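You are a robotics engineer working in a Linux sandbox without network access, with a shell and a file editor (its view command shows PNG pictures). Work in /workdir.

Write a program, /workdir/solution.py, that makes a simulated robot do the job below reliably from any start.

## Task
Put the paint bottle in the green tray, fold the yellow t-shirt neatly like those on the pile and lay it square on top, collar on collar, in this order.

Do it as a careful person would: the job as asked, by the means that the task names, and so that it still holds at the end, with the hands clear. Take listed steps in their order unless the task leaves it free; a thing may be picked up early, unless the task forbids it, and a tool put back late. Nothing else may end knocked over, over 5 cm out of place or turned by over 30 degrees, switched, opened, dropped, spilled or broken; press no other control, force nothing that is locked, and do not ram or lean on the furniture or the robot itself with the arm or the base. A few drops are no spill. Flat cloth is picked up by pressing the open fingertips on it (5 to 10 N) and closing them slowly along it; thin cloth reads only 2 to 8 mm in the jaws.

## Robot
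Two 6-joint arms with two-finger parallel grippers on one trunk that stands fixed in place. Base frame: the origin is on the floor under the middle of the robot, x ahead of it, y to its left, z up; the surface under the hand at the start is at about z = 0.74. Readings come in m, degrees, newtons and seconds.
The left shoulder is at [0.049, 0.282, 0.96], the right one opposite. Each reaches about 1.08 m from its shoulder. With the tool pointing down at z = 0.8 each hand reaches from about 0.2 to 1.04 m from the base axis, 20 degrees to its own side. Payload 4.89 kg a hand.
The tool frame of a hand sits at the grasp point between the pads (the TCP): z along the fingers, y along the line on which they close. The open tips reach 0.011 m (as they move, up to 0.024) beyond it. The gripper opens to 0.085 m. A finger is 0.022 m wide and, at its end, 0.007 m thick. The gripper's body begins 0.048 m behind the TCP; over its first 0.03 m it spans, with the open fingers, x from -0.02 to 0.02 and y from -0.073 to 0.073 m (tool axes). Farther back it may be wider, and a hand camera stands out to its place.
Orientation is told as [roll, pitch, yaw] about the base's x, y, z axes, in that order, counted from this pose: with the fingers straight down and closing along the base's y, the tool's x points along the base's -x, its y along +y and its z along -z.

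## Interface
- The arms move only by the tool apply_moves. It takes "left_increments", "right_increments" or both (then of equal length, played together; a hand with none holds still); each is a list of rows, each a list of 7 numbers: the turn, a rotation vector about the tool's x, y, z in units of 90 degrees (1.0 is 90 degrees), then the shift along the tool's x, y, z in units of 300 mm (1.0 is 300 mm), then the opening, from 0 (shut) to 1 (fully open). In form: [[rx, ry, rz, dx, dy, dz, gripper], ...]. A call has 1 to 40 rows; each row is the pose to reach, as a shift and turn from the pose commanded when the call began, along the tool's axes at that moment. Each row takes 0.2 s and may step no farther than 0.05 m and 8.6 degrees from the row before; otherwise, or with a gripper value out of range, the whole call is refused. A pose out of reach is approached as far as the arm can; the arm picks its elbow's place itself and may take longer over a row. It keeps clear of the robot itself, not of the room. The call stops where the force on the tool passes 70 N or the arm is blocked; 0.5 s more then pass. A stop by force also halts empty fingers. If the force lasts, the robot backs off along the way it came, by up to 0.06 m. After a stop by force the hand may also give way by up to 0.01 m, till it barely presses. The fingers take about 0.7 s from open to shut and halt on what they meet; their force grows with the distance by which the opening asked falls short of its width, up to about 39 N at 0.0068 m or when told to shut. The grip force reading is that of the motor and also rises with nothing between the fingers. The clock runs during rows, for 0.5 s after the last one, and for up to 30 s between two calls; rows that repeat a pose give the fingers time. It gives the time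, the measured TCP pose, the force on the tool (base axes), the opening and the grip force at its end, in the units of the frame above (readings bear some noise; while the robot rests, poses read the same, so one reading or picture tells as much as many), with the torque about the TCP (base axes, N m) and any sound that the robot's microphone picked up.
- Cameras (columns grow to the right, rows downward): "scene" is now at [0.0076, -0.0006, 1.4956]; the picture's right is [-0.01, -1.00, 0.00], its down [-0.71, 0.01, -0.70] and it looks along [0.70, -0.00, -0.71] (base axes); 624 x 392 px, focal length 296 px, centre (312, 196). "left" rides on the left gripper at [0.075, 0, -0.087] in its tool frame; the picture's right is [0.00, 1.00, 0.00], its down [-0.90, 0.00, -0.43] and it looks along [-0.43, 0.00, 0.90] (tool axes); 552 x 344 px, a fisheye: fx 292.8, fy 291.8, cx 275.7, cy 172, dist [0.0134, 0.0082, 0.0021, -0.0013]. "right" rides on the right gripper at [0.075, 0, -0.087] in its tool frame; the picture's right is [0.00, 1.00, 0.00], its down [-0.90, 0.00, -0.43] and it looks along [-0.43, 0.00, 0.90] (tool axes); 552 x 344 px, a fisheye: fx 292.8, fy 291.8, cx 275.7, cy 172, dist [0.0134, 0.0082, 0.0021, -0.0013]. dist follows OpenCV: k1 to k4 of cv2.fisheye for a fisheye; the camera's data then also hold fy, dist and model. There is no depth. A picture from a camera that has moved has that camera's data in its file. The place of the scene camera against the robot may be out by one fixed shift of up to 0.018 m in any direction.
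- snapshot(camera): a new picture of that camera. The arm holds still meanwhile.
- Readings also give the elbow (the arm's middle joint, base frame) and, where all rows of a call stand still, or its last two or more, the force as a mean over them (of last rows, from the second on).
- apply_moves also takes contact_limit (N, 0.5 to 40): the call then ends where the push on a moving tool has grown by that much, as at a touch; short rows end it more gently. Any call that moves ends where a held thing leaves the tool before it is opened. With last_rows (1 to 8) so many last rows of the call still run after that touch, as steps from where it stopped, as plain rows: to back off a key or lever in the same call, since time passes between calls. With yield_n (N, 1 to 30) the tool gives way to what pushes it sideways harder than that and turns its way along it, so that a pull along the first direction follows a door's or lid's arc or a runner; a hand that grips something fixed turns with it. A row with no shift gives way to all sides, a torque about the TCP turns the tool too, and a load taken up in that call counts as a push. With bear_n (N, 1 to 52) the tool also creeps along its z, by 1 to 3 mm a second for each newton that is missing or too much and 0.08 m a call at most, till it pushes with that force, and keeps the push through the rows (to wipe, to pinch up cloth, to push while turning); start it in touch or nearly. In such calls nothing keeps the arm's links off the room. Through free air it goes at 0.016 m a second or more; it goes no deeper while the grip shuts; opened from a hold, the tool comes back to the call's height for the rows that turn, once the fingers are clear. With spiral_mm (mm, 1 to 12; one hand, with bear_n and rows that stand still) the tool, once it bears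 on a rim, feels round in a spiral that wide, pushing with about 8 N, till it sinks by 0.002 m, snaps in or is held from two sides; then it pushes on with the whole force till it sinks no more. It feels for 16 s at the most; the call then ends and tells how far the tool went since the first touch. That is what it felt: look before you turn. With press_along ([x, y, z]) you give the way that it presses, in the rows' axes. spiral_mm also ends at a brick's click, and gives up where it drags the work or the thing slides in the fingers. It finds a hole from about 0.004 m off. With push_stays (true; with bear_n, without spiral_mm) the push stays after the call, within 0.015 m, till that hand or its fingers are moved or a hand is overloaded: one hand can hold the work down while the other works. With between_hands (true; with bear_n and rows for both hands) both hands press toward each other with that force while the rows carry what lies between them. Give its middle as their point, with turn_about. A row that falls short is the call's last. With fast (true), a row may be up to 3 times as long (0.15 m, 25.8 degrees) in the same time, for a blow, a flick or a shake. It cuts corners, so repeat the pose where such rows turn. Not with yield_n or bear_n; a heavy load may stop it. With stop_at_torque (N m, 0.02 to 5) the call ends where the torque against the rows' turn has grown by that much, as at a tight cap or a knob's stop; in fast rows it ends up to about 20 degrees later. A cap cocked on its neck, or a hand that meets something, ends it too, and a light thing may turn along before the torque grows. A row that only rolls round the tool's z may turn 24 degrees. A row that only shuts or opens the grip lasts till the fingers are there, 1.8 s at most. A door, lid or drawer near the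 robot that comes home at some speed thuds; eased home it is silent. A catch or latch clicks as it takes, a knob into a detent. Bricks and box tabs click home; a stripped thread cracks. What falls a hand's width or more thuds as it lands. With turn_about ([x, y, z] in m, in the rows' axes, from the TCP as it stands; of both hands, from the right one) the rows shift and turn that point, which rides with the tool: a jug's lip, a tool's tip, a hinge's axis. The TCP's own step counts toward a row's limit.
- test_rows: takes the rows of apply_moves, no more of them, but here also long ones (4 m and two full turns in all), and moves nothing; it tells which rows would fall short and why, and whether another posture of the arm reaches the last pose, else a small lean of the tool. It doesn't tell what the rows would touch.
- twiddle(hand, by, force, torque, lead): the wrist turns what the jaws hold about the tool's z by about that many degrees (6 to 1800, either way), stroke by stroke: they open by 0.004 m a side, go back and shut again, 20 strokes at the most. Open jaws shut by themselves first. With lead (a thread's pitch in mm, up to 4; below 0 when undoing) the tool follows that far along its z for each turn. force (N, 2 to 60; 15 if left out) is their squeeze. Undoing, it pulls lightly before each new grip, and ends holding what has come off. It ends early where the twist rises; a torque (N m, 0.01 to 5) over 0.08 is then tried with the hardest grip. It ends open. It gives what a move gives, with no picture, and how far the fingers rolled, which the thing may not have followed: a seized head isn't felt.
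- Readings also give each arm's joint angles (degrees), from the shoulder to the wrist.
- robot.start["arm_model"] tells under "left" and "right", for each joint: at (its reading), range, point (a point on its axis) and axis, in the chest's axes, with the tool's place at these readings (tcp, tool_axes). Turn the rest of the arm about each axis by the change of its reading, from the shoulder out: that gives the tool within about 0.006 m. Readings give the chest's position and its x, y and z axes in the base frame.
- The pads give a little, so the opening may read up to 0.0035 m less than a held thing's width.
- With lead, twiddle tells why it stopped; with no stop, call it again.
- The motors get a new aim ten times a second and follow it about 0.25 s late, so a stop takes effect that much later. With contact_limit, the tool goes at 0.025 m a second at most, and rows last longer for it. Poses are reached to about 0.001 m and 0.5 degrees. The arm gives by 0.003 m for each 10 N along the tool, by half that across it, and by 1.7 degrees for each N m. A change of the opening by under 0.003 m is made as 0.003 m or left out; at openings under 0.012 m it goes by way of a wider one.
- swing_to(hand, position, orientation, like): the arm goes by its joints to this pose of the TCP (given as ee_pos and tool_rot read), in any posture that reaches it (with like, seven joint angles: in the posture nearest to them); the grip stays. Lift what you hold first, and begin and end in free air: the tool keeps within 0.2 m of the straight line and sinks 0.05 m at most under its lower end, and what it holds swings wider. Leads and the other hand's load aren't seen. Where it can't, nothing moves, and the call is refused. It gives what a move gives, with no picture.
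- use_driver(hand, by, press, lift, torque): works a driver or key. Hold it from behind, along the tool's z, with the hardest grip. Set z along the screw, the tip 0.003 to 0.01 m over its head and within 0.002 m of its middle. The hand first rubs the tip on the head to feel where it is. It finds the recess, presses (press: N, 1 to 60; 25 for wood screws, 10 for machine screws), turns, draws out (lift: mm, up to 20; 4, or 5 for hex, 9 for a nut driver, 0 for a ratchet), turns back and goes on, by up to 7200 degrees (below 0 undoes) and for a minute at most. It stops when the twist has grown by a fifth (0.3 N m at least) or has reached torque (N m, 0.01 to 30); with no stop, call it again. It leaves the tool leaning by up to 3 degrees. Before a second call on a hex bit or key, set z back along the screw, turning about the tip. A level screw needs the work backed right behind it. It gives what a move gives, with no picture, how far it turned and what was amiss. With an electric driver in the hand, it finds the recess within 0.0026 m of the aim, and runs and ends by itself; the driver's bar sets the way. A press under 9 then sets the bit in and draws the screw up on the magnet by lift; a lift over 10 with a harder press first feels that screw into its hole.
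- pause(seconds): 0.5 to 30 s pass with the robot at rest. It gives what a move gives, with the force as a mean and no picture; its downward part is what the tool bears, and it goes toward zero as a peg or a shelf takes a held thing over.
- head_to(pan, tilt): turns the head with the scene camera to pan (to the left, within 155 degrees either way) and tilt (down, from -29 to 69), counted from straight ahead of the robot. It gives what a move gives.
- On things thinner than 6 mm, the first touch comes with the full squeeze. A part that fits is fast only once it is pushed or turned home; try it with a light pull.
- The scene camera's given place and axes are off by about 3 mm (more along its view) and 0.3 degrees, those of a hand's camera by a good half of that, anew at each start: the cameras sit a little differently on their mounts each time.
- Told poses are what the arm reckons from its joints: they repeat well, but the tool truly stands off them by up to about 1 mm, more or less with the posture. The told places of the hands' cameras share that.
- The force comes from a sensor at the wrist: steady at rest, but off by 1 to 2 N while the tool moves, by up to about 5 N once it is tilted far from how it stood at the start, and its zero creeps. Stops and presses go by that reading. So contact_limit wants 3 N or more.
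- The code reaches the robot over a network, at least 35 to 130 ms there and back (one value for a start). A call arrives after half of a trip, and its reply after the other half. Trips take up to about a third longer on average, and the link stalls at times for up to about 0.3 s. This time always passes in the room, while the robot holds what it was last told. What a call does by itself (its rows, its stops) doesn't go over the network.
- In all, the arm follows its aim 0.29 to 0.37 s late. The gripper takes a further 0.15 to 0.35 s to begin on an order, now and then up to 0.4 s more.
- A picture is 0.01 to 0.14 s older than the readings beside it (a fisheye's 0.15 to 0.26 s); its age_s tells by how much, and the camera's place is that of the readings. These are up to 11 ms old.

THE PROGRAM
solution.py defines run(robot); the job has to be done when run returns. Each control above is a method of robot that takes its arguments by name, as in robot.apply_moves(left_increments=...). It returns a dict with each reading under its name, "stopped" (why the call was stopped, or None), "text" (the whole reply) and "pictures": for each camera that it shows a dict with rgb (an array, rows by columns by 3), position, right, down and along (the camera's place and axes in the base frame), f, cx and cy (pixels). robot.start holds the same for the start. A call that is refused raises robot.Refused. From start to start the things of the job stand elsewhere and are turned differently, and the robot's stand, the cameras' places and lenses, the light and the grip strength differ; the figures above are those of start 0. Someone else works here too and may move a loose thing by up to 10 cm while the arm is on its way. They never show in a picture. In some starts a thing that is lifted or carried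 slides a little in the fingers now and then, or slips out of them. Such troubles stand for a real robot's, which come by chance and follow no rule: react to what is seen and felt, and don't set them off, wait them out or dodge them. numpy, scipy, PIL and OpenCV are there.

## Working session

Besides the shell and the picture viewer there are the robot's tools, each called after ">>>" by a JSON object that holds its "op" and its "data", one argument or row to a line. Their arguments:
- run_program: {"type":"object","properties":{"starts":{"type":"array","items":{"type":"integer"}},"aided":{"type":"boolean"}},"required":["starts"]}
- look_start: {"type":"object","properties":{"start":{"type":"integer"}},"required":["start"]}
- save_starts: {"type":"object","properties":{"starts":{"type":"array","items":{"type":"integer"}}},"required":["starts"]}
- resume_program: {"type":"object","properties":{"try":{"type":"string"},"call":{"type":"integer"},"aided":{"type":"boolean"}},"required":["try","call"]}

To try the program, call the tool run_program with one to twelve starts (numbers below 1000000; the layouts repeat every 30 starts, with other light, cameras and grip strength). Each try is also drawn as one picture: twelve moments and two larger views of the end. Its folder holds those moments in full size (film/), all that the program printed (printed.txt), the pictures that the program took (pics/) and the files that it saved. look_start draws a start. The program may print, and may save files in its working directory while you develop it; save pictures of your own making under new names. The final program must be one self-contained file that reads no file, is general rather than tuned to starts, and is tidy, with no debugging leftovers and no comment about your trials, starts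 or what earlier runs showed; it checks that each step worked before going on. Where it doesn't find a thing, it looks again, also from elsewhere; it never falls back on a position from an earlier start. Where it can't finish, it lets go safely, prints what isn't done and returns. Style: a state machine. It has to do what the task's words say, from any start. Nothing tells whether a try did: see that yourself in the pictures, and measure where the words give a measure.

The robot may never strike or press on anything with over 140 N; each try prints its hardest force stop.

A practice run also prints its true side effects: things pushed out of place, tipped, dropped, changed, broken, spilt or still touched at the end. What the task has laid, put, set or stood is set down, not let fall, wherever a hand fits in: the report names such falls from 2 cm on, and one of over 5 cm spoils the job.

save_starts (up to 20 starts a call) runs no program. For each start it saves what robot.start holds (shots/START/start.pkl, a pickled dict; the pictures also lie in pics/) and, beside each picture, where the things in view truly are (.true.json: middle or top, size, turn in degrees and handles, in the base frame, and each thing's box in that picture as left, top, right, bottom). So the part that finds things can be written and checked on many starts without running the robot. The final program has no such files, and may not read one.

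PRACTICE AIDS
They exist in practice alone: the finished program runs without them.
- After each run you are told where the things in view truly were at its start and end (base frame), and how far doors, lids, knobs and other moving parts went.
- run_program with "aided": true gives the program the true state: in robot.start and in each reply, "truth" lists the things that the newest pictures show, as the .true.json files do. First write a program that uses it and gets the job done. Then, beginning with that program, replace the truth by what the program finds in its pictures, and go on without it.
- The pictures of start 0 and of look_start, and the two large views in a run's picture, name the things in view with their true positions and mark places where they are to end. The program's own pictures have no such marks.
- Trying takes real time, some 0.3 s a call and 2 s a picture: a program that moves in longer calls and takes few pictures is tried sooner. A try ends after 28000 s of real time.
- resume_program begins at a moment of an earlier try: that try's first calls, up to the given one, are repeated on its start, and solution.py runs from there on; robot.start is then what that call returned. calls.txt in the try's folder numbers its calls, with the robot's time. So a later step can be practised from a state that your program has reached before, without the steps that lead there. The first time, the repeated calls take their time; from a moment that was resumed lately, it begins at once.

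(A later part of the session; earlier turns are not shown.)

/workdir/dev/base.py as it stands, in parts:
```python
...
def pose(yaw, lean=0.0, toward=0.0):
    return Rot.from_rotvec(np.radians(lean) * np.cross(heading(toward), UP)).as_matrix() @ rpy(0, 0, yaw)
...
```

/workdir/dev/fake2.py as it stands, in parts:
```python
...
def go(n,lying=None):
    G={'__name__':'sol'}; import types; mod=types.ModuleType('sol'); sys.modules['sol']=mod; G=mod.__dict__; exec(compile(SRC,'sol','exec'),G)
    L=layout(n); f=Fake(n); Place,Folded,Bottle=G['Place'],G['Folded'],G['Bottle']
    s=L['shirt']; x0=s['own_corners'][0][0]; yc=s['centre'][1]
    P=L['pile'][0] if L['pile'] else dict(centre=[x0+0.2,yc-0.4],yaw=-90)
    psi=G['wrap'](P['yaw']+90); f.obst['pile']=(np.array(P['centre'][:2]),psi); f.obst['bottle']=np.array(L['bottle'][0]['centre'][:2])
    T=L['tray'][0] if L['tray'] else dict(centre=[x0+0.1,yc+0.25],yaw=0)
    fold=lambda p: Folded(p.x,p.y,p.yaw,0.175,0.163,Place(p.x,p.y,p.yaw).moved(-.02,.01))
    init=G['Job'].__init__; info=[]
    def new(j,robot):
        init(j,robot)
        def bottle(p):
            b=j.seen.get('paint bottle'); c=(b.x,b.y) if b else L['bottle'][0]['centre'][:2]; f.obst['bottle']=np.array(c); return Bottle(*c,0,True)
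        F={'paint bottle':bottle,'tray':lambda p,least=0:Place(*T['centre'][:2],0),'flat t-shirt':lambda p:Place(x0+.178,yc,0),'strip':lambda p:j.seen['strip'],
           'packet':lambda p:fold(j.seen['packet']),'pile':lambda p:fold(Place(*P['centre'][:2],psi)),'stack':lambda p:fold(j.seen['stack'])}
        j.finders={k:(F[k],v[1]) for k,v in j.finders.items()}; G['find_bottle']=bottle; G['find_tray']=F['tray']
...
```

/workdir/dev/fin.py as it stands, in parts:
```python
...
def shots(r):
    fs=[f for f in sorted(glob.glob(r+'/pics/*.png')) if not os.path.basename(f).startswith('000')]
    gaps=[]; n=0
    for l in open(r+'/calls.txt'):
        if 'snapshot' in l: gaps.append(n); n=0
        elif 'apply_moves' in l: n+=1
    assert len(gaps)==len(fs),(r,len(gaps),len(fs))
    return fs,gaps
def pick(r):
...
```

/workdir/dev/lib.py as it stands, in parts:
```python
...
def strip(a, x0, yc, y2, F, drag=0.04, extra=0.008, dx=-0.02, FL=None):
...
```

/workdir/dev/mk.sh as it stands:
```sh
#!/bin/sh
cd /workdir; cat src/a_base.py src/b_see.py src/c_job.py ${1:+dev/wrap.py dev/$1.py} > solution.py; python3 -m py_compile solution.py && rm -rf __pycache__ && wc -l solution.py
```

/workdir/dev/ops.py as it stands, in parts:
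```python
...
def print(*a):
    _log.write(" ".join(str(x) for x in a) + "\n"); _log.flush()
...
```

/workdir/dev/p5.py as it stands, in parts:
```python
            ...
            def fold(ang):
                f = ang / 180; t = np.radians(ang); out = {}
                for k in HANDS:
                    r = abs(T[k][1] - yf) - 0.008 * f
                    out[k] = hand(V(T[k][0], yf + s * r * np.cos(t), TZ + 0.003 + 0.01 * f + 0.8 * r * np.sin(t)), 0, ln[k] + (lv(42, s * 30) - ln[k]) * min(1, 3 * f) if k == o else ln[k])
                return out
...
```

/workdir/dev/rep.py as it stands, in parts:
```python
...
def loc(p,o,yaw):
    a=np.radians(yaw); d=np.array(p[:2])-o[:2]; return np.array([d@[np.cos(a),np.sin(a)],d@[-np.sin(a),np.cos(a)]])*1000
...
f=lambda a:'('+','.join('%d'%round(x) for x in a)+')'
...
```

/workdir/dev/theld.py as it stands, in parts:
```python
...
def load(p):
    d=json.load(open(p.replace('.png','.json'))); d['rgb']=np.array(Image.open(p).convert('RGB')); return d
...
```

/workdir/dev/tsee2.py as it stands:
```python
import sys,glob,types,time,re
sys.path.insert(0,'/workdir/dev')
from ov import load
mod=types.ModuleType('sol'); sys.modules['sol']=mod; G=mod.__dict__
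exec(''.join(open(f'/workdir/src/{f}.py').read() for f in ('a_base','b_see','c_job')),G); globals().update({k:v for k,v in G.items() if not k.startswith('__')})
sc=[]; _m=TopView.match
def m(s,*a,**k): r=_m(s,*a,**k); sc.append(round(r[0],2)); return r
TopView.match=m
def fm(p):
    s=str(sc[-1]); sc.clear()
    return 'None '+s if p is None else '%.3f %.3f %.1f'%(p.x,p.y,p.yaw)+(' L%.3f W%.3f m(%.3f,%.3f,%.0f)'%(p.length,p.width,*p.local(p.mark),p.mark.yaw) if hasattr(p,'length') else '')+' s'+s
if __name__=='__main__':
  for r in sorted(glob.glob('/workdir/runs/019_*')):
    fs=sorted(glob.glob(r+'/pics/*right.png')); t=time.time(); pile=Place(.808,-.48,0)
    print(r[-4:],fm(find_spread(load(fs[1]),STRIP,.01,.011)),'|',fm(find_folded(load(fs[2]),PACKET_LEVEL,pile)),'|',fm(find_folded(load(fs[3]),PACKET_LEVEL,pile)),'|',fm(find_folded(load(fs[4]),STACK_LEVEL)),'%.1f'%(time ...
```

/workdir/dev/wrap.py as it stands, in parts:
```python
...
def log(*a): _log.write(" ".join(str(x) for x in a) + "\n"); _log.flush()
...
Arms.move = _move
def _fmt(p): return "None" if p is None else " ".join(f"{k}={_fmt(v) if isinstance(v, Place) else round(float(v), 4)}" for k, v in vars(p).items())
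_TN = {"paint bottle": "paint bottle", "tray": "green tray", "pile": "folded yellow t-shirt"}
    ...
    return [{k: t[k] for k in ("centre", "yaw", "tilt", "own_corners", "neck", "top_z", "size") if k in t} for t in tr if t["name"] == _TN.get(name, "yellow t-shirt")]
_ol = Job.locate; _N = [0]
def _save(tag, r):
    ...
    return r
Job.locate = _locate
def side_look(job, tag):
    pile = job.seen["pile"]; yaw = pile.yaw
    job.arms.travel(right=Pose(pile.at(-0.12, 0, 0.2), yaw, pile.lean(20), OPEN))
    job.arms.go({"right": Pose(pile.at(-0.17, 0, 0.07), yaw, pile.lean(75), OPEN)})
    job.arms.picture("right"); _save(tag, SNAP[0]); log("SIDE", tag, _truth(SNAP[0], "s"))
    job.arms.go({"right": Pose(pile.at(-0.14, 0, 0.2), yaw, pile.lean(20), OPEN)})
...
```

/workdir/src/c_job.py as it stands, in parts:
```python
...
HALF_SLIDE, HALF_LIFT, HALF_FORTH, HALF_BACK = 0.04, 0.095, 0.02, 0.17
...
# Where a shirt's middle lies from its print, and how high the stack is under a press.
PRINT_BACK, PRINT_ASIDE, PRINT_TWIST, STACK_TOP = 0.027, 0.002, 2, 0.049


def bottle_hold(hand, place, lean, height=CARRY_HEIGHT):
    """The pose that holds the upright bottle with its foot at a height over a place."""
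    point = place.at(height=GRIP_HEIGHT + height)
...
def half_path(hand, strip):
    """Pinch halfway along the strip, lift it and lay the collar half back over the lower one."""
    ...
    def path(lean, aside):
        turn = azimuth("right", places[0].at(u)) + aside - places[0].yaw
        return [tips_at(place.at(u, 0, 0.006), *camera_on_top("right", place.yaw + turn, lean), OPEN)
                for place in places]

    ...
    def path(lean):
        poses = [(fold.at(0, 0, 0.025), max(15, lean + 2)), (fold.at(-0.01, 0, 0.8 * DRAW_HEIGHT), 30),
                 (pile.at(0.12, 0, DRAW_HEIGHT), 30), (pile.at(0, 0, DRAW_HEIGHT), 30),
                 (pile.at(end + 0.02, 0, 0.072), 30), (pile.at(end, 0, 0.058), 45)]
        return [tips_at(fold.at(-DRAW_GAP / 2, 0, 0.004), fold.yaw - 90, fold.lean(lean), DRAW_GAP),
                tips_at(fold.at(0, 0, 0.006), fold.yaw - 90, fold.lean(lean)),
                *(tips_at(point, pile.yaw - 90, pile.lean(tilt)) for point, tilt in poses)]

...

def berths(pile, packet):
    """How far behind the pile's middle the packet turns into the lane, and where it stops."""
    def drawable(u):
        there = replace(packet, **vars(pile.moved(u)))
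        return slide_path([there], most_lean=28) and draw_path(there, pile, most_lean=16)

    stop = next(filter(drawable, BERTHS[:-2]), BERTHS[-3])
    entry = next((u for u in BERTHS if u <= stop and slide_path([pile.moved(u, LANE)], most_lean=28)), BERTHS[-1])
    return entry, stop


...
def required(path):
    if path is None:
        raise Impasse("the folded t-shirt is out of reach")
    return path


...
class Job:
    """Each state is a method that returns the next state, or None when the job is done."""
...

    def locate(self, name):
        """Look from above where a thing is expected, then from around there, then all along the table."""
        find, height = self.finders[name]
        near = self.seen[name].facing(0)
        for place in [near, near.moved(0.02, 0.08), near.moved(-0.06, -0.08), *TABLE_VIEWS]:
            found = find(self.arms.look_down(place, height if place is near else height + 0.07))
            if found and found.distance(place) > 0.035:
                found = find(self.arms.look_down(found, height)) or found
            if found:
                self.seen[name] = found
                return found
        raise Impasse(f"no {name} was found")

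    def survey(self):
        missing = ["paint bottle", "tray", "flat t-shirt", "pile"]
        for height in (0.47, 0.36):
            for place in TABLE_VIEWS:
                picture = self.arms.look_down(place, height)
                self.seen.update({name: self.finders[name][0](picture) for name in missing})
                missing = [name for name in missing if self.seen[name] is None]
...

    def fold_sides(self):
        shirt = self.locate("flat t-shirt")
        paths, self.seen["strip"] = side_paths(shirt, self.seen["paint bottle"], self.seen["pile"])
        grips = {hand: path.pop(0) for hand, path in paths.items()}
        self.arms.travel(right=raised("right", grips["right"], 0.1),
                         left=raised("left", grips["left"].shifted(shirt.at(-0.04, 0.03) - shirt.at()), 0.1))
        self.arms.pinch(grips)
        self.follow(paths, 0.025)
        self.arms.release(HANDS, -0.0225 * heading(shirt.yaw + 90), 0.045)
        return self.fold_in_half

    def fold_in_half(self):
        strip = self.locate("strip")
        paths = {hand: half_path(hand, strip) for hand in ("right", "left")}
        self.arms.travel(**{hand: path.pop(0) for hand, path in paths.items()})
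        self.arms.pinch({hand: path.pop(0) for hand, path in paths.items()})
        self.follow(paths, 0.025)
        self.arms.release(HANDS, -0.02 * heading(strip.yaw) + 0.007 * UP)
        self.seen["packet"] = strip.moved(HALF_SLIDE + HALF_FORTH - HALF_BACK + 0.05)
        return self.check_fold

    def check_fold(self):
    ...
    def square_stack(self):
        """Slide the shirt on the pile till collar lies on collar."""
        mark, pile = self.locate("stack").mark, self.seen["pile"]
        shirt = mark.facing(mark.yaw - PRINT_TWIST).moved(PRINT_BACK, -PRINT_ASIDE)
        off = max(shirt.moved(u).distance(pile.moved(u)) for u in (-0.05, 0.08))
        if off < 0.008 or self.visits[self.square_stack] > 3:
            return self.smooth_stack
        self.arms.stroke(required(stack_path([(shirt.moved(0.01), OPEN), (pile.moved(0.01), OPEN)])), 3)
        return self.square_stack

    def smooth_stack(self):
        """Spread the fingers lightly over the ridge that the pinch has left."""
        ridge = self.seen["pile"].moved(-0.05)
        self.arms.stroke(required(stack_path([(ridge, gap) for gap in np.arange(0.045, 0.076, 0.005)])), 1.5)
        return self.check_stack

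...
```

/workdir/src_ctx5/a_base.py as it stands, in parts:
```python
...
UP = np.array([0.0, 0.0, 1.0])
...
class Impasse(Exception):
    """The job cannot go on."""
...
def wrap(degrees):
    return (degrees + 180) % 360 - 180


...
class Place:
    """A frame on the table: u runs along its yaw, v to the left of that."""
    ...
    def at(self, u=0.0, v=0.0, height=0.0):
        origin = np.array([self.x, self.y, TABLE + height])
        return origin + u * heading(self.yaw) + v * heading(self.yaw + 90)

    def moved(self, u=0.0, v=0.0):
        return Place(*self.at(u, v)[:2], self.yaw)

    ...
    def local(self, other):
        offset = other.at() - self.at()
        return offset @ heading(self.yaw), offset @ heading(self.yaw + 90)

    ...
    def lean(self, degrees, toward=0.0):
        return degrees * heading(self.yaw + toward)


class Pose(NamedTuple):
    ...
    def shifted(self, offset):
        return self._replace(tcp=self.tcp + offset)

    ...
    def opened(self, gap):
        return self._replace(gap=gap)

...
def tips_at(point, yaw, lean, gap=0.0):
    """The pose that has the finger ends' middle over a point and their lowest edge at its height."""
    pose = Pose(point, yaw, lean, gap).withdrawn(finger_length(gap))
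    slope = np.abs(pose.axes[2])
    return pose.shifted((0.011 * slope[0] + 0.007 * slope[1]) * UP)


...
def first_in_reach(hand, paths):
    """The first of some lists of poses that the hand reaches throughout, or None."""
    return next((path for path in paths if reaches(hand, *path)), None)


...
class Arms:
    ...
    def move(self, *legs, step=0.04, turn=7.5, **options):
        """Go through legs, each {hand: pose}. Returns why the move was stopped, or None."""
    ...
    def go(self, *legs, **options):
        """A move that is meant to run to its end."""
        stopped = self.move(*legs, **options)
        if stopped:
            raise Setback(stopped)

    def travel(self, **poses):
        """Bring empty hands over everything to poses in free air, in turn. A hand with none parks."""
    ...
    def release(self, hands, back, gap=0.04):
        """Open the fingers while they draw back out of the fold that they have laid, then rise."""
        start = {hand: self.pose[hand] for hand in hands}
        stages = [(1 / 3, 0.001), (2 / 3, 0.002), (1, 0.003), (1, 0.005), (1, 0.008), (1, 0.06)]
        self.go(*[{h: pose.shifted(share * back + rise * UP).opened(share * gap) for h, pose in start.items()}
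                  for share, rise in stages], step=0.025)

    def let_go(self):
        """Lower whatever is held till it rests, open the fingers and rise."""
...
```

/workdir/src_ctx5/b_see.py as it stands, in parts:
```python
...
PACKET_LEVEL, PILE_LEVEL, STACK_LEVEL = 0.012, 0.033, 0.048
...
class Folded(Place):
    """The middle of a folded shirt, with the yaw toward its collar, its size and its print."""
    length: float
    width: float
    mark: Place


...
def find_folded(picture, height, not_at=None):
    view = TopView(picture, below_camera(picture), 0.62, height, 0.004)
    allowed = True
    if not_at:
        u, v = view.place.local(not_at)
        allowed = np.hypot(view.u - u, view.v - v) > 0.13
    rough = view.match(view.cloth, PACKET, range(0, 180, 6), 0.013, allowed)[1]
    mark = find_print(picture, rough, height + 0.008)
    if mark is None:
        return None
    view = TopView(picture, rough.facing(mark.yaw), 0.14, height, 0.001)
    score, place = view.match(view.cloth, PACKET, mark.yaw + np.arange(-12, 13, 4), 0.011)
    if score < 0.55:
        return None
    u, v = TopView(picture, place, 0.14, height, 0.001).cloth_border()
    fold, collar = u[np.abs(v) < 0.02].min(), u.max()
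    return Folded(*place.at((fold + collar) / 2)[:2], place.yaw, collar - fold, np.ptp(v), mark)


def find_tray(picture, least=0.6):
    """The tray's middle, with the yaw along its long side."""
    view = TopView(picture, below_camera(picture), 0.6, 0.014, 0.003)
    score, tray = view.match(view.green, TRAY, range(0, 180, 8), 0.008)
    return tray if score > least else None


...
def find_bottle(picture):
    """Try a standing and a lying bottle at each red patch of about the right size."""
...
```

View /workdir/pics/o.png

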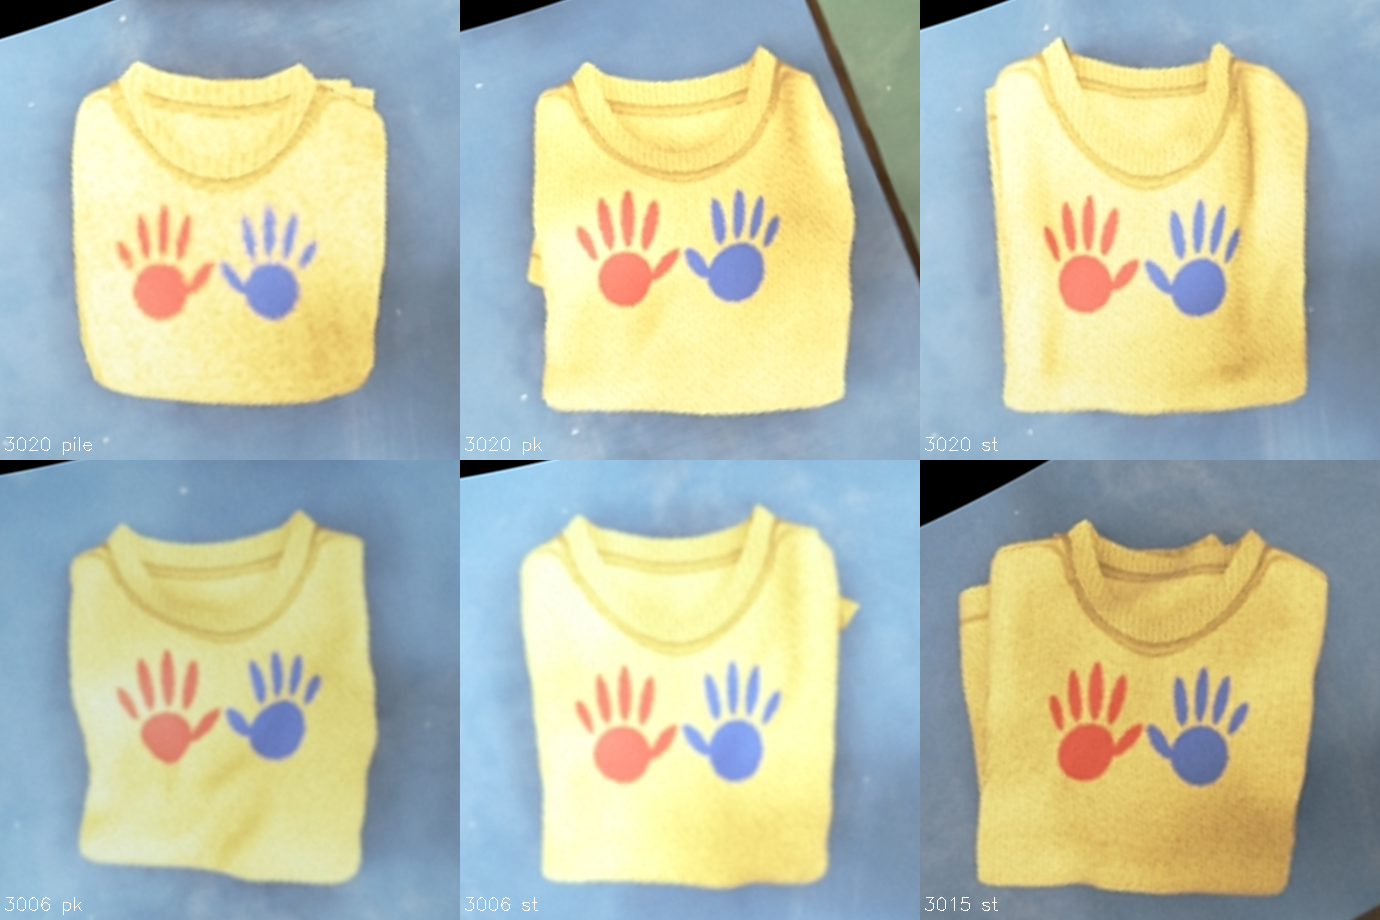

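```bash
cd /workdir && cat > dev/hem.py <<'EOF'
import sys,glob
sys.argv,a=sys.argv[:1]+['none'],sys.argv[1:]
sys.path.insert(0,'/workdir/dev')
from rep import *
for k in a:
  for r in sorted(glob.glob(f'/workdir/runs/{k}_*'),key=lambda p:int(p.split('start')[-1])):
    L=open(r+'/log.txt').read().splitlines(); S=[s for s in map(parse,L) if s and s['t']]; n=int(r.split('start')[-1]); out=f'{n} L{n%30}'
    var=[l for l in L if l.startswith('variant')]; out+=' '+(var[0][8:] if var else '')
    g=lambda k:[s for s in S if s['n']==k]
    for name,i in (('strip',0),('packet',0),('packet',-1),('stack',0),('stack',-1)):
        if not g(name): continue
        s=g(name)[i]; d=s['d']; t=s['t'][0]; o=np.array([d['x'],d['y']]); c=[loc(p,o,d['yaw']) for p in t['own_corners']]; nk=loc(t['neck'],o,d['yaw'])
        out+=f" | {name[:3]} {f([c[0][1],c[1][1]])}"+(f"u{round((c[0][0]+c[1][0])/2)} sk{round((c[0][1]+c[1][1])/2-nk[1])}")+(f" W{round(d['width']*1e3)}" if 'width' in d else '')+(f" z{round((t['top_z']-(.78 if name=='stack' else .74))*1e3)}" if i==-1 or name=='strip' else '')
    print(out)
EOF
python3 dev/hem.py 022 023 | cut -c1-190
```

```text
2424 L24 0 | str (31,-47)u-177 sk-14 z27 | pac (34,-55)u-7 sk-16 W172 | pac (31,-54)u-8 sk-20 W172 z37 | sta (43,-54)u80 sk-13 W169 | sta (42,-55)u80 sk-13 W168 z35
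2427 L27 0 | str (19,-54)u-172 sk-22 z26 | pac (25,-63)u4 sk-21 W163 | pac (23,-62)u5 sk-23 W161 z34 | sta (37,-62)u71 sk-11 W171 | sta (37,-62)u71 sk-11 W171 z43
2429 L29 0 | str (18,-48)u-176 sk-20 z27 | pac (32,-42)u-10 sk-9 W163 | pac (31,-38)u-19 sk-11 W171 z34 | sta (37,-46)u70 sk-10 W166 | sta (37,-46)u69 sk-10 W166 z33
2443 L13 1 | str (28,-51)u-174 sk-12 z27 | pac (36,-53)u-9 sk-11 W170 | pac (34,-48)u-21 sk-12 W169 z36 | sta (41,-55)u80 sk-7 W175 | sta (41,-54)u81 sk-7 W175 z32
2448 L18 1 | str (14,-31)u-177 sk-16 z29 | pac (13,-37)u-19 sk-18 W159 | pac (19,-34)u-38 sk-19 W154 z40 | sta (28,-34)u80 sk3 W168 | sta (28,-34)u80 sk3 W169 z39
2451 L21 1 | str (24,-60)u-171 sk-22 z25 | pac (28,-65)u-5 sk-22 W162 | pac (25,-63)u-21 sk-25 W158 z36 | sta (35,-60)u69 sk-14 W164 | sta (36,-60)u68 sk-14 W164 z34
2468 L8 2 | str (29,-62)u-174 sk-17 z26 | pac (28,-50)u71 sk-13 W171 | pac (31,-48)u69 sk-13 W170 z29 | sta (34,-51)u75 sk-15 W182 | sta (34,-51)u75 sk-15 W182 z30
2476 L16 2 | str (26,-43)u-179 sk-11 z22 | pac (46,-51)u73 sk-12 W160 | pac (53,-52)u75 sk-9 W165 z37 | sta (50,-47)u81 sk-8 W170 | sta (50,-47)u81 sk-8 W170 z31
2479 L19 2 | str (39,-43)u-175 sk-7 z23 | pac (39,-46)u63 sk-8 W186 | pac (44,-43)u61 sk-11 W185 z34 | sta (38,-54)u70 sk-9 W193 | sta (38,-54)u70 sk-9 W193 z34
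2495 L5 3 | str (29,-39)u-176 sk-11 z21 | pac (21,-40)u-27 sk-12 W162 | pac (20,-34)u-32 sk-11 W160 z35 | sta (41,-45)u72 sk-2 W167 | sta (41,-45)u72 sk-2 W168 z35
2500 L10 3 | str (28,-43)u-177 sk-9 z26 | pac (39,-44)u-9 sk-7 W170 | pac (37,-42)u-16 sk-8 W169 z35 | sta (51,-63)u71 sk-8 W174 | sta (51,-63)u70 sk-8 W175 z33
2502 L12 3 | str (36,-39)u-181 sk-9 z21 | pac (26,-48)u-22 sk-12 W168 | pac (30,-42)u-24 sk-5 W167 z39 | sta (47,-50)u79 sk1 W173 | sta (47,-50)u79 sk1 W173 z34
2527 L7 30 0.071 | str (29,-40)u-175 sk-16 z24 | pac (22,-46)u-22 sk-24 W186 | pac (21,-43)u-28 sk-26 W185 z39 | sta (34,-60)u69 sk-25 W189 | sta (33,-60)u68 sk-25 W188 z33
2533 L13 30 0.071 | str (33,-36)u-177 sk-9 z24 | pac (38,-40)u-9 sk-3 W170 | pac (34,-36)u-17 sk-7 W162 z34 | sta (38,-47)u72 sk-14 W172 | sta (39,-47)u71 sk-14 W171 z28
2566 L16 50 0.071 | str (35,-40)u-177 sk-7 z21 | pac (42,-52)u-12 sk-9 W170 | pac (41,-48)u-20 sk-7 W166 z36 | sta (51,-53)u67 sk1 W178 | sta (51,-53)u67 sk1 W178 z31
2577 L27 50 0.071 | str (25,-43)u-172 sk-11 z25 | pac (29,-45)u-20 sk-12 W171 | pac (27,-41)u-28 sk-12 W166 z34 | sta (45,-50)u72 sk-6 W174 | sta (45,-49)u71 sk-7 W174 z32
2593 L13 65 0.071 | str (29,-42)u-176 sk-9 z29 | pac (27,-38)u-21 sk-13 W168 | pac (25,-34)u-32 sk-14 W162 z34 | sta (37,-40)u77 sk-6 W174 | sta (37,-39)u75 sk-6 W176 z34
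2603 L23 65 0.071 | str (30,-48)u-173 sk-2 z25 | pac (41,-50)u-17 sk4 W180 | pac (44,-45)u-24 sk7 W183 z37 | sta (45,-61)u70 sk13 W178 | sta (46,-62)u68 sk14 W181 z37
2633 L23 30 0.064 | str (17,-41)u-176 sk-16 z27 | pac (31,-47)u-14 sk-8 W163 | pac (27,-42)u-22 sk-15 W156 z39 | sta (40,-50)u74 sk-4 W167 | sta (41,-49)u74 sk-4 W167 z30
2637 L27 30 0.064 | str (34,-41)u-174 sk-2 z31 | pac (40,-38)u-19 sk4 W165 | pac (35,-35)u-25 sk2 W162 z33 | sta (48,-31)u79 sk14 W176 | sta (47,-31)u80 sk13 W176 z28
2650 L10 50 0.064 | str (11,-46)u-176 sk-22 z28 | pac (15,-39)u-20 sk-19 W164 | pac (12,-33)u-26 sk-18 W158 z39 | sta (18,-51)u77 sk-30 W170 | sta (17,-51)u76 sk-30 W170 z30
2653 L13 50 0.064 | str (27,-32)u-178 sk-6 z29 | pac (25,-30)u-31 sk-6 W161 | pac (25,-23)u-39 sk-6 W158 z37 | sta (39,-27)u73 sk6 W173 | sta (37,-28)u71 sk6 W176 z31
2686 L16 65 0.064
2697 L27 65 0.064 | str (18,-44)u-174 sk-11 z35 | pac (24,-48)u-17 sk-17 W170 | pac (20,-41)u-28 sk-19 W165 z40 | sta (26,-48)u80 sk-16 W166 | sta (26,-47)u81 sk-15 W169 z39
```

```bash
cd /workdir && cat > dev/chk.py <<'EOF'
import sys,json; sys.path.insert(0,'/workdir/dev')
from fin import *
import fin
def one(r):
    fs,g=shots(r); out=r[-4:]
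    for f in fs[:6]:
        pic=load(f); b=find_bottle(pic); t=find_tray(pic)
        out+=' |'+os.path.basename(f)[4]+(' b%d,%d%s'%(b.x*1e3,b.y*1e3,'' if b.upright else 'L') if b else '')+(' t%d,%d'%(t.x*1e3,t.y*1e3) if t else '')
    return out
def two(n):
    out=str(n); 
    for h in ('left','right'):
        f=f'/workdir/shots/{n}/pics/000_{h}.png'; b=find_bottle(load(f)); T=json.load(open(f[:-4]+'.true.json')); T=T if isinstance(T,list) else T['things']
        t=[x for x in T if x['name']=='paint bottle']
        if b or t: out+=f" {h[0]}:"+(('%.0f'%(1e3*np.hypot(b.x-t[0]['centre'][0],b.y-t[0]['centre'][1])) if t else 'FALSE')+('' if b.upright else 'L') if b else 'miss')
    return out
if __name__=='__main__':
    from multiprocessing import Pool
    with Pool(4) as p:
        print('\n'.join(p.map(one,sorted(glob.glob(f'/workdir/runs/{sys.argv[1]}_*')))))
        if len(sys.argv)>2: print('; '.join(p.map(two,range(30))))
EOF
python3 dev/chk.py 027 all
```

```text
3000 |r b759,-299 t760,193 |l t760,193 |r b759,-298 |r b760,-298 |r t760,193 |l b759,193 t760,193
3001 |r b714,-270 t706,179 |r b713,-268 |l t709,179 |r b714,-269 |r b715,-268 |r t708,181
3002 |r b865,-294 t797,199 |l t800,205 |r b865,-293 |r b867,-293 |r t797,202 |l b801,203 t802,205
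3003 |r b735,-242 t757,196 |l t762,197 |r b736,-241 |r b737,-241 |r t760,196 |l b763,197 t760,196
3004 |r b826,-311 t763,200 |l t764,203 |r b826,-309 |r b826,-309 |r t764,200 |l b765,203 t764,203
3006 |r b683,-190 t748,178 |l t748,176 |r b684,-191 |r b685,-190 |r t750,176 |l b749,176 t749,177
3009 |r b743,-163 t725,245 |l t724,249 |r b743,-163 |r b744,-161 |r t726,251 |l b724,250 t725,247
3011 |r b699,-205 t706,278 |r b700,-202 |l t707,275 |r b699,-204 |r b700,-204 |l t707,275
3014 |r b739,-296 t739,164 |l t737,168 |r b739,-297 |r b740,-297 |r t738,169 |l b739,171 t738,166
3015 |r b687,-303 t669,116 |r b687,-300 |l t672,114 |r b687,-303 |r b689,-302 |r t671,118
3017 |r b806,-249 t743,257 |r b806,-244 |l t743,254 |r b806,-246 |r b807,-246 |r t741,259
3020 |r b844,-292 t796,200 |l t793,200 |r b844,-291 |r b845,-291 |r t795,203 |l b792,204 t795,200
0 l:3 r:3; 1 l:miss r:3; 2 l:2 r:1; 3 l:miss r:4; 4 l:6 r:3; 5 l:3 r:miss; 6 l:2 r:1; 7 l:miss r:2; 8 l:miss r:1; 9 l:3 r:4; 10 l:1 r:3; 11 l:miss r:2; 12 l:4 r:0; 13 l:1 r:3; 14 l:miss r:2; 15 l:miss r:1; 16 l:miss r:2; 17 l:3 r:5; 18 l:2 r:2; 19 l:6 r:4; 20 l:miss r:3; 21 l:2 r:4; 22 l:1 r:2; 23 l:miss r:3; 24 l:1 r:1; 25 l:miss r:4; 26 l:5 r:3; 27 l:2 r:3; 28 l:miss r:2; 29 l:1 r:4
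```

```bash
cd /workdir && python3 - <<'EOF'
def edit(p,pairs):
    s=open(p).read()
    for a,b in pairs:
        assert s.count(a)==1,(a,s.count(a)); s=s.replace(a,b)
    open(p,'w').write(s)
edit('src/a_base.py',[('''        self.go(*[{h: pose.shifted(share * back + rise * UP).opened(share * gap) for h, pose in start.items()}
                  for share, rise in stages], step=0.025)
''','''        if self.move(*[{h: pose.shifted(share * back + rise * UP).opened(share * gap) for h, pose in start.items()}
                       for share, rise in stages], step=0.025):
            self.let_go()
''')])
edit('src/b_see.py',[('''    """The middle of a folded shirt, with the yaw toward its collar, its size and its print."""
    length: float
    width: float
    mark: Place
''','''    """The middle of a folded shirt, with the yaw toward its collar, its size, print and border."""
    length: float
    width: float
    mark: Place
    border: list
'''),
('''    return Folded(*place.at((fold + collar) / 2)[:2], place.yaw, collar - fold, np.ptp(v), mark)
''','''    border = [place.moved(*point) for point in zip(u, v)]
    return Folded(*place.at((fold + collar) / 2)[:2], place.yaw, collar - fold, np.ptp(v), mark, border)
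''')])
edit('src/c_job.py',[('''    def locate(self, name):
        """Look from above''','''    def search(self, name):
        """Look from above'''),
('''                return found
        raise Impasse(f"no {name} was found")
''','''                return found
        return None

    def locate(self, name):
        found = self.search(name)
        if found is None:
            raise Impasse(f"no {name} was found")
        return found
'''),
('''        shirt = self.locate("flat t-shirt")
''','''        shirt = self.resume_fold("flat t-shirt", "strip")
        if shirt is None:
            return self.fold_in_half
'''),
('''        strip = self.locate("strip")
        paths = {hand: half_path(hand, strip) for hand in ("right", "left")}
''','''        strip = self.resume_fold("strip", "packet")
        if strip is None:
            return self.check_fold
        self.seen["packet"] = strip.moved(HALF_SLIDE + HALF_FORTH - HALF_BACK + 0.05)
        paths = {hand: half_path(hand, strip) for hand in ("right", "left")}
'''),
('''        self.seen["packet"] = strip.moved(HALF_SLIDE + HALF_FORTH - HALF_BACK + 0.05)
        return self.check_fold
''','''        return self.check_fold
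'''),
('''    def fold_sides(self):
''','''    def resume_fold(self, before, after):
        """The shirt as it is before a fold, or None if a try that was cut short may have made the fold."""
        return self.search(before) if after in self.seen else self.locate(before)

    def fold_sides(self):
'''),
('''def berths(pile, packet):
''','''def tuck_path(pile, u, v):
    """The shut right hand comes down beside an overhang and pushes it in as far as the pile's side."""
    side = np.sign(v)
    points = [(abs(v) + 0.02, 0.09), (abs(v) + 0.02, TUCK_HEIGHT), (pile.width / 2 + TUCK_CLEARANCE, TUCK_HEIGHT),
              (abs(v) + 0.015, TUCK_HEIGHT), (abs(v) + 0.02, 0.09)]
    return first_in_reach("right", ([tips_at(pile.at(u, side * aside, height), pile.yaw,
                                             pile.lean(lean) + pile.lean(12, -90 * side))
                                     for aside, height in points] for lean in range(0, 40, 2)))


def berths(pile, packet):
'''),
('''PRINT_BACK, PRINT_ASIDE, PRINT_TWIST, STACK_TOP = 0.027, 0.002, 2, 0.049
''','''PRINT_BACK, PRINT_ASIDE, PRINT_TWIST, STACK_TOP = 0.027, 0.002, 2, 0.049

# What overhangs the pile by more than this is pushed in, at this height and this near to the pile.
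MOST_OVERHANG, TUCK_HEIGHT, TUCK_CLEARANCE = 0.012, 0.029, 0.009
'''),
('''    def smooth_stack(self):
''','''    def tuck_stack(self):
        """Push in what sticks out at a side."""
        stack, pile = self.locate("stack"), self.seen["pile"]
        u, v = np.transpose([pile.local(point) for point in stack.border])
        farthest = v[np.argmax(np.abs(v))]
        if abs(farthest) - pile.width / 2 < MOST_OVERHANG or self.visits[self.tuck_stack] > 3:
            return self.smooth_stack
        path = required(tuck_path(pile, u[np.abs(v - farthest) < 0.004].mean(), farthest))
        self.arms.travel(right=path[0])
        self.arms.go(*({"right": pose} for pose in path[1:]), step=0.008)
        return self.tuck_stack

    def smooth_stack(self):
'''),
('''        if off < 0.008 or self.visits[self.square_stack] > 3:
            return self.smooth_stack
''','''        if off < 0.008 or self.visits[self.square_stack] > 3:
            return self.tuck_stack
''')])
EOF
sed -i 's/Place(p.x,p.y,p.yaw).moved(-.02,.01))/Place(p.x,p.y,p.yaw).moved(-.02,.01),[Place(p.x,p.y,p.yaw).moved(.06,float(os.environ.get("OV",.08)))])/' dev/fake2.py
sed -i 's/    return Folded(\*place.at/    return Folded(*place.at/' src/b_see.py
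python3 - <<'EOF'
s=open('/workdir/dev/wrap.py').read()
s=s.replace('for k, v in vars(p).items())','for k, v in vars(p).items() if k != "border")').replace('_ol = Job.locate','_ol = Job.search').replace('Job.locate = _locate','Job.search = _locate')
open('/workdir/dev/wrap.py','w').write(s)
EOF
OV=.1 python3 dev/fake2.py 5 13 15 27 10 2>&1 | cut -c1-200; OV=-.1 python3 dev/fake2.py 5 13 15 27 10 2>&1 | cut -c1-200
python3 - <<'EOF'
import sys; sys.path.insert(0,'/workdir/dev')
from fin import *
P=pick('/workdir/runs/027_start3015'); pk=find_folded(load(P['pk']),PACKET_LEVEL,Place(.752,-.479,0)); p=find_folded(load(P['pile']),PILE_LEVEL,pk); print(fm(p),p.mark)
EOF
tail -28 runs/027_start3015/calls.txt | tr '\n' ';'
```

```text
5 t=357 calls=89 B r45 | shift -0.040 lean 24 | (0.195, 0.21) | slide(-0.03,) 32 | slide(-0.03,) 34 | draw 22 | Done.
13 t=358 calls=87 B r45 | shift -0.008 lean 16 | (0.21, 0.21) | slide() 30 | slide() 34 | draw 16 | Done.
15 t=347 calls=88 B r45 | shift -0.000 lean 8 | (0.225, 0.225) | slide() 26 | draw 8 | Done.
27 t=333 calls=88 B r45 | shift -0.012 lean 8 | (0.195, 0.21) | slide() 38 | TAPE -0.003 | draw 18 | Done.
10 t=352 calls=89 B r45 | shift -0.000 lean 8 | (0.195, 0.225) | slide() 38 | TAPE 0.009 | draw 12 | Done.
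5 t=357 calls=89 B r45 | shift -0.040 lean 24 | (0.195, 0.21) | slide(-0.03,) 32 | slide(-0.03,) 34 | draw 22 | Done.
13 t=358 calls=87 B r45 | shift -0.008 lean 16 | (0.21, 0.21) | slide() 30 | slide() 34 | draw 16 | Done.
15 t=346 calls=88 B r45 | shift -0.000 lean 8 | (0.225, 0.225) | slide() 26 | draw 8 | Done.
27 t=333 calls=88 B r45 | shift -0.012 lean 8 | (0.195, 0.21) | slide() 38 | TAPE -0.003 | draw 18 | Done.
10 t=352 calls=89 B r45 | shift -0.000 lean 8 | (0.195, 0.225) | slide() 38 | TAPE 0.009 | draw 12 | Done.
0.749 -0.479 -31.1 L0.173 W0.160 m(-0.028,0.006,-30) s0.94 Place(x=np.float64(0.7281758546958095), y=np.float64(-0.460050956737984), yaw=np.float64(-29.528435112601528))
100 261.9 s apply_moves;101 263.3 s apply_moves;102 264.7 s apply_moves;103 266.0 s apply_moves;104 272.4 s apply_moves;105 273.5 s pause;106 273.6 s snapshot;107 279.9 s apply_moves;108 281.2 s apply_moves;109 282.6 s apply_moves;110 283.7 s apply_moves;111 290.1 s apply_moves;112 291.2 s pause;113 291.3 s snapshot;114 298.2 s apply_moves;115 299.6 s apply_moves;116 300.9 s apply_moves;117 303.3 s apply_moves;118 309.7 s apply_moves;119 310.8 s pause;120 310.9 s snapshot;121 318.9 s apply_moves;122 320.1 s pause;123 320.2 s snapshot;124 322.1 s apply_moves;125 323.2 s pause;126 323.3 s snapshot;127 327.8 s apply_moves;
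```

```bash
cd /workdir && cat > dev/v28.py <<'EOF'
def survey(s):
    s.seen.update(pile=Folded(.7505, -.479, -30.2, .173, .160, Place(.7297, -.4605, -29), [])); s.seen["stack"] = s.seen["pile"]
    log("SEE 0 (0 s) 0 pile x=0.7505 y=-0.479 yaw=-30.2 length=.173 width=.16 TRUE []")
    return s.tuck_stack
Job.survey = survey
Job.move_bottle = lambda s: None
EOF
sh dev/mk.sh v28
```

```text
987 solution.py
```

>>> {"op": "resume_program", "data": {
  "try": "027_start3015",
  "call": 113,
  "aided": true
}}

```text
start 3015: the program ran to its end; ended at 372 s after 25 calls; force stops 0; side effects: none; picture: runs/028_start3015/film.png
truly, at the start (base frame, m): paint bottle middle [0.689, -0.304, 0.79], turned -73.0 degrees; green tray inside top [0.672, 0.115, 0.744], turned -91.0 degrees; yellow t-shirt middle [0.799, -0.125, 0.742], its own corners (two of the hem, then the upper outer ends) [[0.616, 0.01, 0.742], [0.617, -0.259, 0.745], [0.886, -0.334, 0.743], [0.886, 0.084, 0.743]], the middle of its top edge [0.96, -0.125, 0.742], 100% lying open; green tray middle [0.672, 0.115, 0.75], turned -91.0 degrees; folded yellow t-shirt middle [0.75, -0.482, 0.77], turned -120.0 degrees; folded yellow t-shirt middle [0.748, -0.477, 0.75], turned -123.0 degrees
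truly, at the end (base frame, m): paint bottle middle [0.671, 0.119, 0.794], turned -38.0 degrees; green tray inside top [0.672, 0.115, 0.744], turned -91.0 degrees; yellow t-shirt middle [0.741, -0.466, 0.791], its own corners (two of the hem, then the upper outer ends) [[0.833, -0.448, 0.789], [0.791, -0.523, 0.79], [0.791, -0.48, 0.799], [0.781, -0.47, 0.785]], the middle of its top edge [0.808, -0.521, 0.782], 31% lying open; folded yellow t-shirt middle [0.752, -0.479, 0.77], turned -119.0 degrees; folded yellow t-shirt middle [0.749, -0.475, 0.75], turned -121.0 degrees; paint pot strip middle [0.76, 0.6, 0.748], turned -12.0 degrees
Not done: put the paint bottle in the tray
```

```bash
cd /workdir; cut -c1-330 runs/028_start3015/log.txt; python3 dev/sheet2.py 028 stack:0 stack:1 stack:2 stack:-1; python3 -c "
from PIL import Image
import numpy as np
a=np.array(Image.open('pics/o.png'))[:,:266]; Image.fromarray(np.hstack(np.split(a,4))).resize((1596,399),Image.BICUBIC).save('pics/o.png')"
```

```text
SEE 0 (0 s) 0 pile x=0.7505 y=-0.479 yaw=-30.2 length=.173 width=.16 TRUE []
SEE 294.0 (1360 s) 1 stack x=0.7446 y=-0.4722 yaw=-32.178 length=0.187 width=0.184 mark=x=0.7255 y=-0.4671 yaw=-30.3893 TRUE [{'centre': [0.74, -0.468, 0.791], 'own_corners': [[0.832, -0.449, 0.789], [0.791, -0.523, 0.79], [0.79, -0.481, 0.799], [0.781, -0.471, 0.785]], 'neck': [0.807, -0.522, 0.782], 'top_z': 0.812}] [{'centre'
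  mv 306.1 tuck_stack None | r [0.8327, -0.3866, 0.8558] [-12.1, -0.4, -30.5] F[0.0, 0.6, -0.5] g0.0 
SEE 313.6 (1392 s) 2 stack x=0.7437 y=-0.4732 yaw=-32.0225 length=0.187 width=0.182 mark=x=0.7254 y=-0.4676 yaw=-30.7603 TRUE [{'centre': [0.74, -0.468, 0.791], 'own_corners': [[0.832, -0.449, 0.789], [0.791, -0.524, 0.79], [0.79, -0.481, 0.799], [0.781, -0.471, 0.785]], 'neck': [0.807, -0.522, 0.782], 'top_z': 0.812}] [{'centre
  mv 325.8 tuck_stack None | r [0.8291, -0.3874, 0.8545] [-12.2, -0.2, -30.1] F[-0.1, 0.6, -0.4] g0.0 
SEE 333.3 (1419 s) 3 stack x=0.7439 y=-0.4724 yaw=-32.0411 length=0.187 width=0.183 mark=x=0.7254 y=-0.4673 yaw=-30.8202 TRUE [{'centre': [0.74, -0.468, 0.791], 'own_corners': [[0.832, -0.449, 0.789], [0.791, -0.524, 0.79], [0.79, -0.481, 0.799], [0.781, -0.471, 0.785]], 'neck': [0.807, -0.522, 0.782], 'top_z': 0.812}] [{'centre
  mv 345.4 tuck_stack None | r [0.8384, -0.3921, 0.8549] [-12.3, -0.2, -30.4] F[-0.3, 0.9, -0.8] g0.0 
SEE 352.9 (1450 s) 4 stack x=0.7444 y=-0.4729 yaw=-31.9631 length=0.186 width=0.181 mark=x=0.7254 y=-0.467 yaw=-31.0809 TRUE [{'centre': [0.74, -0.468, 0.791], 'own_corners': [[0.832, -0.449, 0.789], [0.791, -0.524, 0.79], [0.79, -0.481, 0.799], [0.781, -0.471, 0.785]], 'neck': [0.807, -0.522, 0.782], 'top_z': 0.812}] [{'centre'
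  mv 360.7 smooth_stack>stroke>press None | r [0.7045, -0.453, 0.8124] [-0.3, -5.9, -30.3] F[-0.5, 0.1, 1.1] g0.0452 
  mv 362.0 smooth_stack>stroke>press None | r [0.7045, -0.453, 0.8121] [-0.3, -5.9, -30.3] F[0.2, 0.2, 0.9] g0.0452 
  mv 364.6 smooth_stack>stroke None | r [0.705, -0.4534, 0.8047] [0.1, -6.3, -30.4] F[-0.4, -0.2, 2.0] g0.0755 
SEE 372.1 (1519 s) 5 stack x=0.7449 y=-0.4724 yaw=-31.5286 length=0.186 width=0.181 mark=x=0.7264 y=-0.4616 yaw=-31.0609 TRUE [{'centre': [0.741, -0.466, 0.791], 'own_corners': [[0.833, -0.448, 0.789], [0.791, -0.523, 0.79], [0.791, -0.48, 0.799], [0.781, -0.47, 0.785]], 'neck': [0.808, -0.521, 0.782], 'top_z': 0.808}] [{'centre
END real 1518.601791381836
```

View /workdir/pics/o.png

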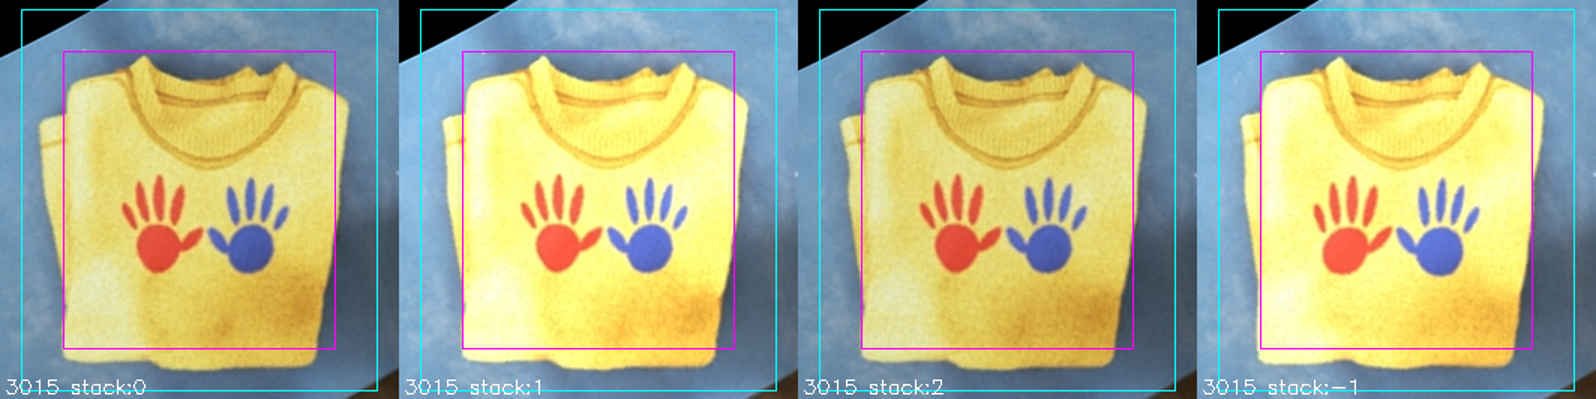

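```bash
cd /workdir && cat > dev/v29.py <<'EOF'
def survey(s):
    s.seen.update(pile=Folded(.7505, -.479, -30.2, .173, .160, Place(.7297, -.4605, -29), [])); s.seen["stack"] = pile = s.seen["pile"]
    log("SEE 0 (0 s) 0 pile x=0.7505 y=-0.479 yaw=-30.2 length=.173 width=.16 TRUE []")
    for face, h in ((.078, .036), (.070, .043), (.060, .043)):
        path = [tips_at(pile.at(.04, a, z), pile.yaw, pile.lean(0)) for a, z in ((.118, .09), (.118, h), (face + .007, h), (face + .007, h + .0001), (.112, h), (.118, .09))]
        s.arms.travel(right=path[0])
        s.arms.go(*({"right": p} for p in path[1:4]), step=.006)
        s.arms.go(*({"right": p} for p in path[4:]), step=.01)
        s.locate("stack")
    side_look(s, "sideA")
Job.survey = survey
EOF
sh dev/mk.sh v29
```

```text
992 solution.py
```

>>> {"op": "resume_program", "data": {
  "try": "027_start3015",
  "call": 113,
  "aided": true
}}

```text
start 3015: the program ran to its end; ended at 365 s after 23 calls; force stops 0; side effects: none; picture: runs/029_start3015/film.png
truly, at the start (base frame, m): paint bottle middle [0.689, -0.304, 0.79], turned -73.0 degrees; green tray inside top [0.672, 0.115, 0.744], turned -91.0 degrees; yellow t-shirt middle [0.799, -0.125, 0.742], its own corners (two of the hem, then the upper outer ends) [[0.616, 0.01, 0.742], [0.617, -0.259, 0.745], [0.886, -0.334, 0.743], [0.886, 0.084, 0.743]], the middle of its top edge [0.96, -0.125, 0.742], 100% lying open; green tray middle [0.672, 0.115, 0.75], turned -91.0 degrees; folded yellow t-shirt middle [0.75, -0.482, 0.77], turned -120.0 degrees; folded yellow t-shirt middle [0.748, -0.477, 0.75], turned -123.0 degrees
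truly, at the end (base frame, m): paint bottle middle [0.671, 0.119, 0.794], turned -38.0 degrees; green tray inside top [0.672, 0.115, 0.744], turned -91.0 degrees; yellow t-shirt middle [0.738, -0.47, 0.791], its own corners (two of the hem, then the upper outer ends) [[0.827, -0.461, 0.794], [0.787, -0.527, 0.79], [0.787, -0.485, 0.8], [0.779, -0.474, 0.785]], the middle of its top edge [0.804, -0.526, 0.782], 31% lying open; folded yellow t-shirt middle [0.749, -0.481, 0.77], turned -120.0 degrees; folded yellow t-shirt middle [0.747, -0.476, 0.75], turned -122.0 degrees; paint pot strip middle [0.76, 0.6, 0.748], turned -12.0 degrees
Not done: put the paint bottle in the tray; fold the t-shirt; lay the t-shirt square on the pile
```

```bash
cd /workdir; cut -c1-470 runs/029_start3015/log.txt | sed 's/mark=.*TRUE//'; python3 dev/sheet2.py 029 stack:0 stack:1 stack:2 sideA; python3 -c "
from PIL import Image
import numpy as np
a=np.array(Image.open('pics/o.png'))[:,:266]; Image.fromarray(np.hstack(np.split(a,4))).resize((1596,399),Image.BICUBIC).save('pics/o.png')"
```

```text
SEE 0 (0 s) 0 pile x=0.7505 y=-0.479 yaw=-30.2 length=.173 width=.16 TRUE []
  mv 301.4 survey None | r [0.8279, -0.4258, 0.8001] [0.1, -0.1, -30.4] F[-0.2, 0.8, 0.2] g0.0 
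  mv 304.0 survey None | r [0.8445, -0.3973, 0.8538] [0.0, -0.1, -30.4] F[0.0, -0.1, -0.1] g0.0 
SEE 311.3 (44 s) 1 stack x=0.7414 y=-0.4747 yaw=-33.8533 length=0.187 width=0.18  [{'centre': [0.738, -0.47, 0.791], 'own_corners': [[0.829, -0.455, 0.79], [0.787, -0.527, 0.79], [0.787, -0.485, 0.799], [0.779, -0.474, 0.785]], 'neck': [0.804, -0.526, 0.782], 'top_z': 0.812}] [{'centre': [0.749, -0.481, 0.77], 'yaw': -120.0, 'tilt': 0, 'size': [0.163, 0.178, 0.02]}, {'centre': [0.747, -0.476, 0.75], 'yaw': -122.0, 'tilt': 0, '
  mv 321.8 survey None | r [0.8237, -0.4325, 0.807] [0.0, -0.1, -30.4] F[0.2, 1.0, 0.2] g0.0 
  mv 324.4 survey None | r [0.8435, -0.3972, 0.8533] [-0.1, -0.1, -30.4] F[-0.6, 0.3, -0.5] g0.0 
SEE 331.7 (84 s) 2 stack x=0.7418 y=-0.4744 yaw=-34.4681 length=0.187 width=0.178  [{'centre': [0.738, -0.47, 0.791], 'own_corners': [[0.827, -0.46, 0.792], [0.787, -0.527, 0.79], [0.787, -0.485, 0.799], [0.779, -0.474, 0.785]], 'neck': [0.804, -0.526, 0.782], 'top_z': 0.812}] [{'centre': [0.749, -0.481, 0.77], 'yaw': -120.0, 'tilt': 0, 'size': [0.163, 0.178, 0.02]}, {'centre': [0.747, -0.476, 0.75], 'yaw': -122.0, 'tilt': 0,
  mv 342.6 survey None | r [0.8192, -0.4405, 0.8074] [0.4, -0.1, -30.3] F[0.3, 0.7, -0.4] g0.0 
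  mv 345.4 survey None | r [0.8443, -0.3967, 0.8542] [0.4, -0.1, -30.3] F[-0.5, 0.5, -0.3] g0.0 
SEE 352.6 (164 s) 3 stack x=0.7415 y=-0.4753 yaw=-34.7541 length=0.186 width=0.179  [{'centre': [0.738, -0.47, 0.791], 'own_corners': [[0.827, -0.461, 0.794], [0.787, -0.527, 0.79], [0.787, -0.485, 0.8], [0.779, -0.474, 0.785]], 'neck': [0.804, -0.526, 0.782], 'top_z': 0.813}] [{'centre': [0.749, -0.481, 0.77], 'yaw': -120.0, 'tilt': 0, 'size': [0.163, 0.178, 0.02]}, {'centre': [0.747, -0.476, 0.75], 'yaw': -122.0, 'tilt': 0, 's
  mv 361.3 survey>side_look None | r [0.603, -0.3928, 0.8106] [-0.9, -74.8, -28.9] F[1.2, -2.5, 1.4] g0.0853 
SIDE sideA [{'centre': [0.738, -0.47, 0.791], 'own_corners': [[0.827, -0.461, 0.794], [0.787, -0.527, 0.79], [0.787, -0.485, 0.8], [0.779, -0.474, 0.785]], 'neck': [0.804, -0.526, 0.782], 'top_z': 0.813}]
  mv 364.9 survey>side_look None | r [0.6286, -0.4096, 0.9399] [0.3, -20.2, -30.6] F[0.3, -0.8, 0.0] g0.0853 
END real 184.9424319267273
```

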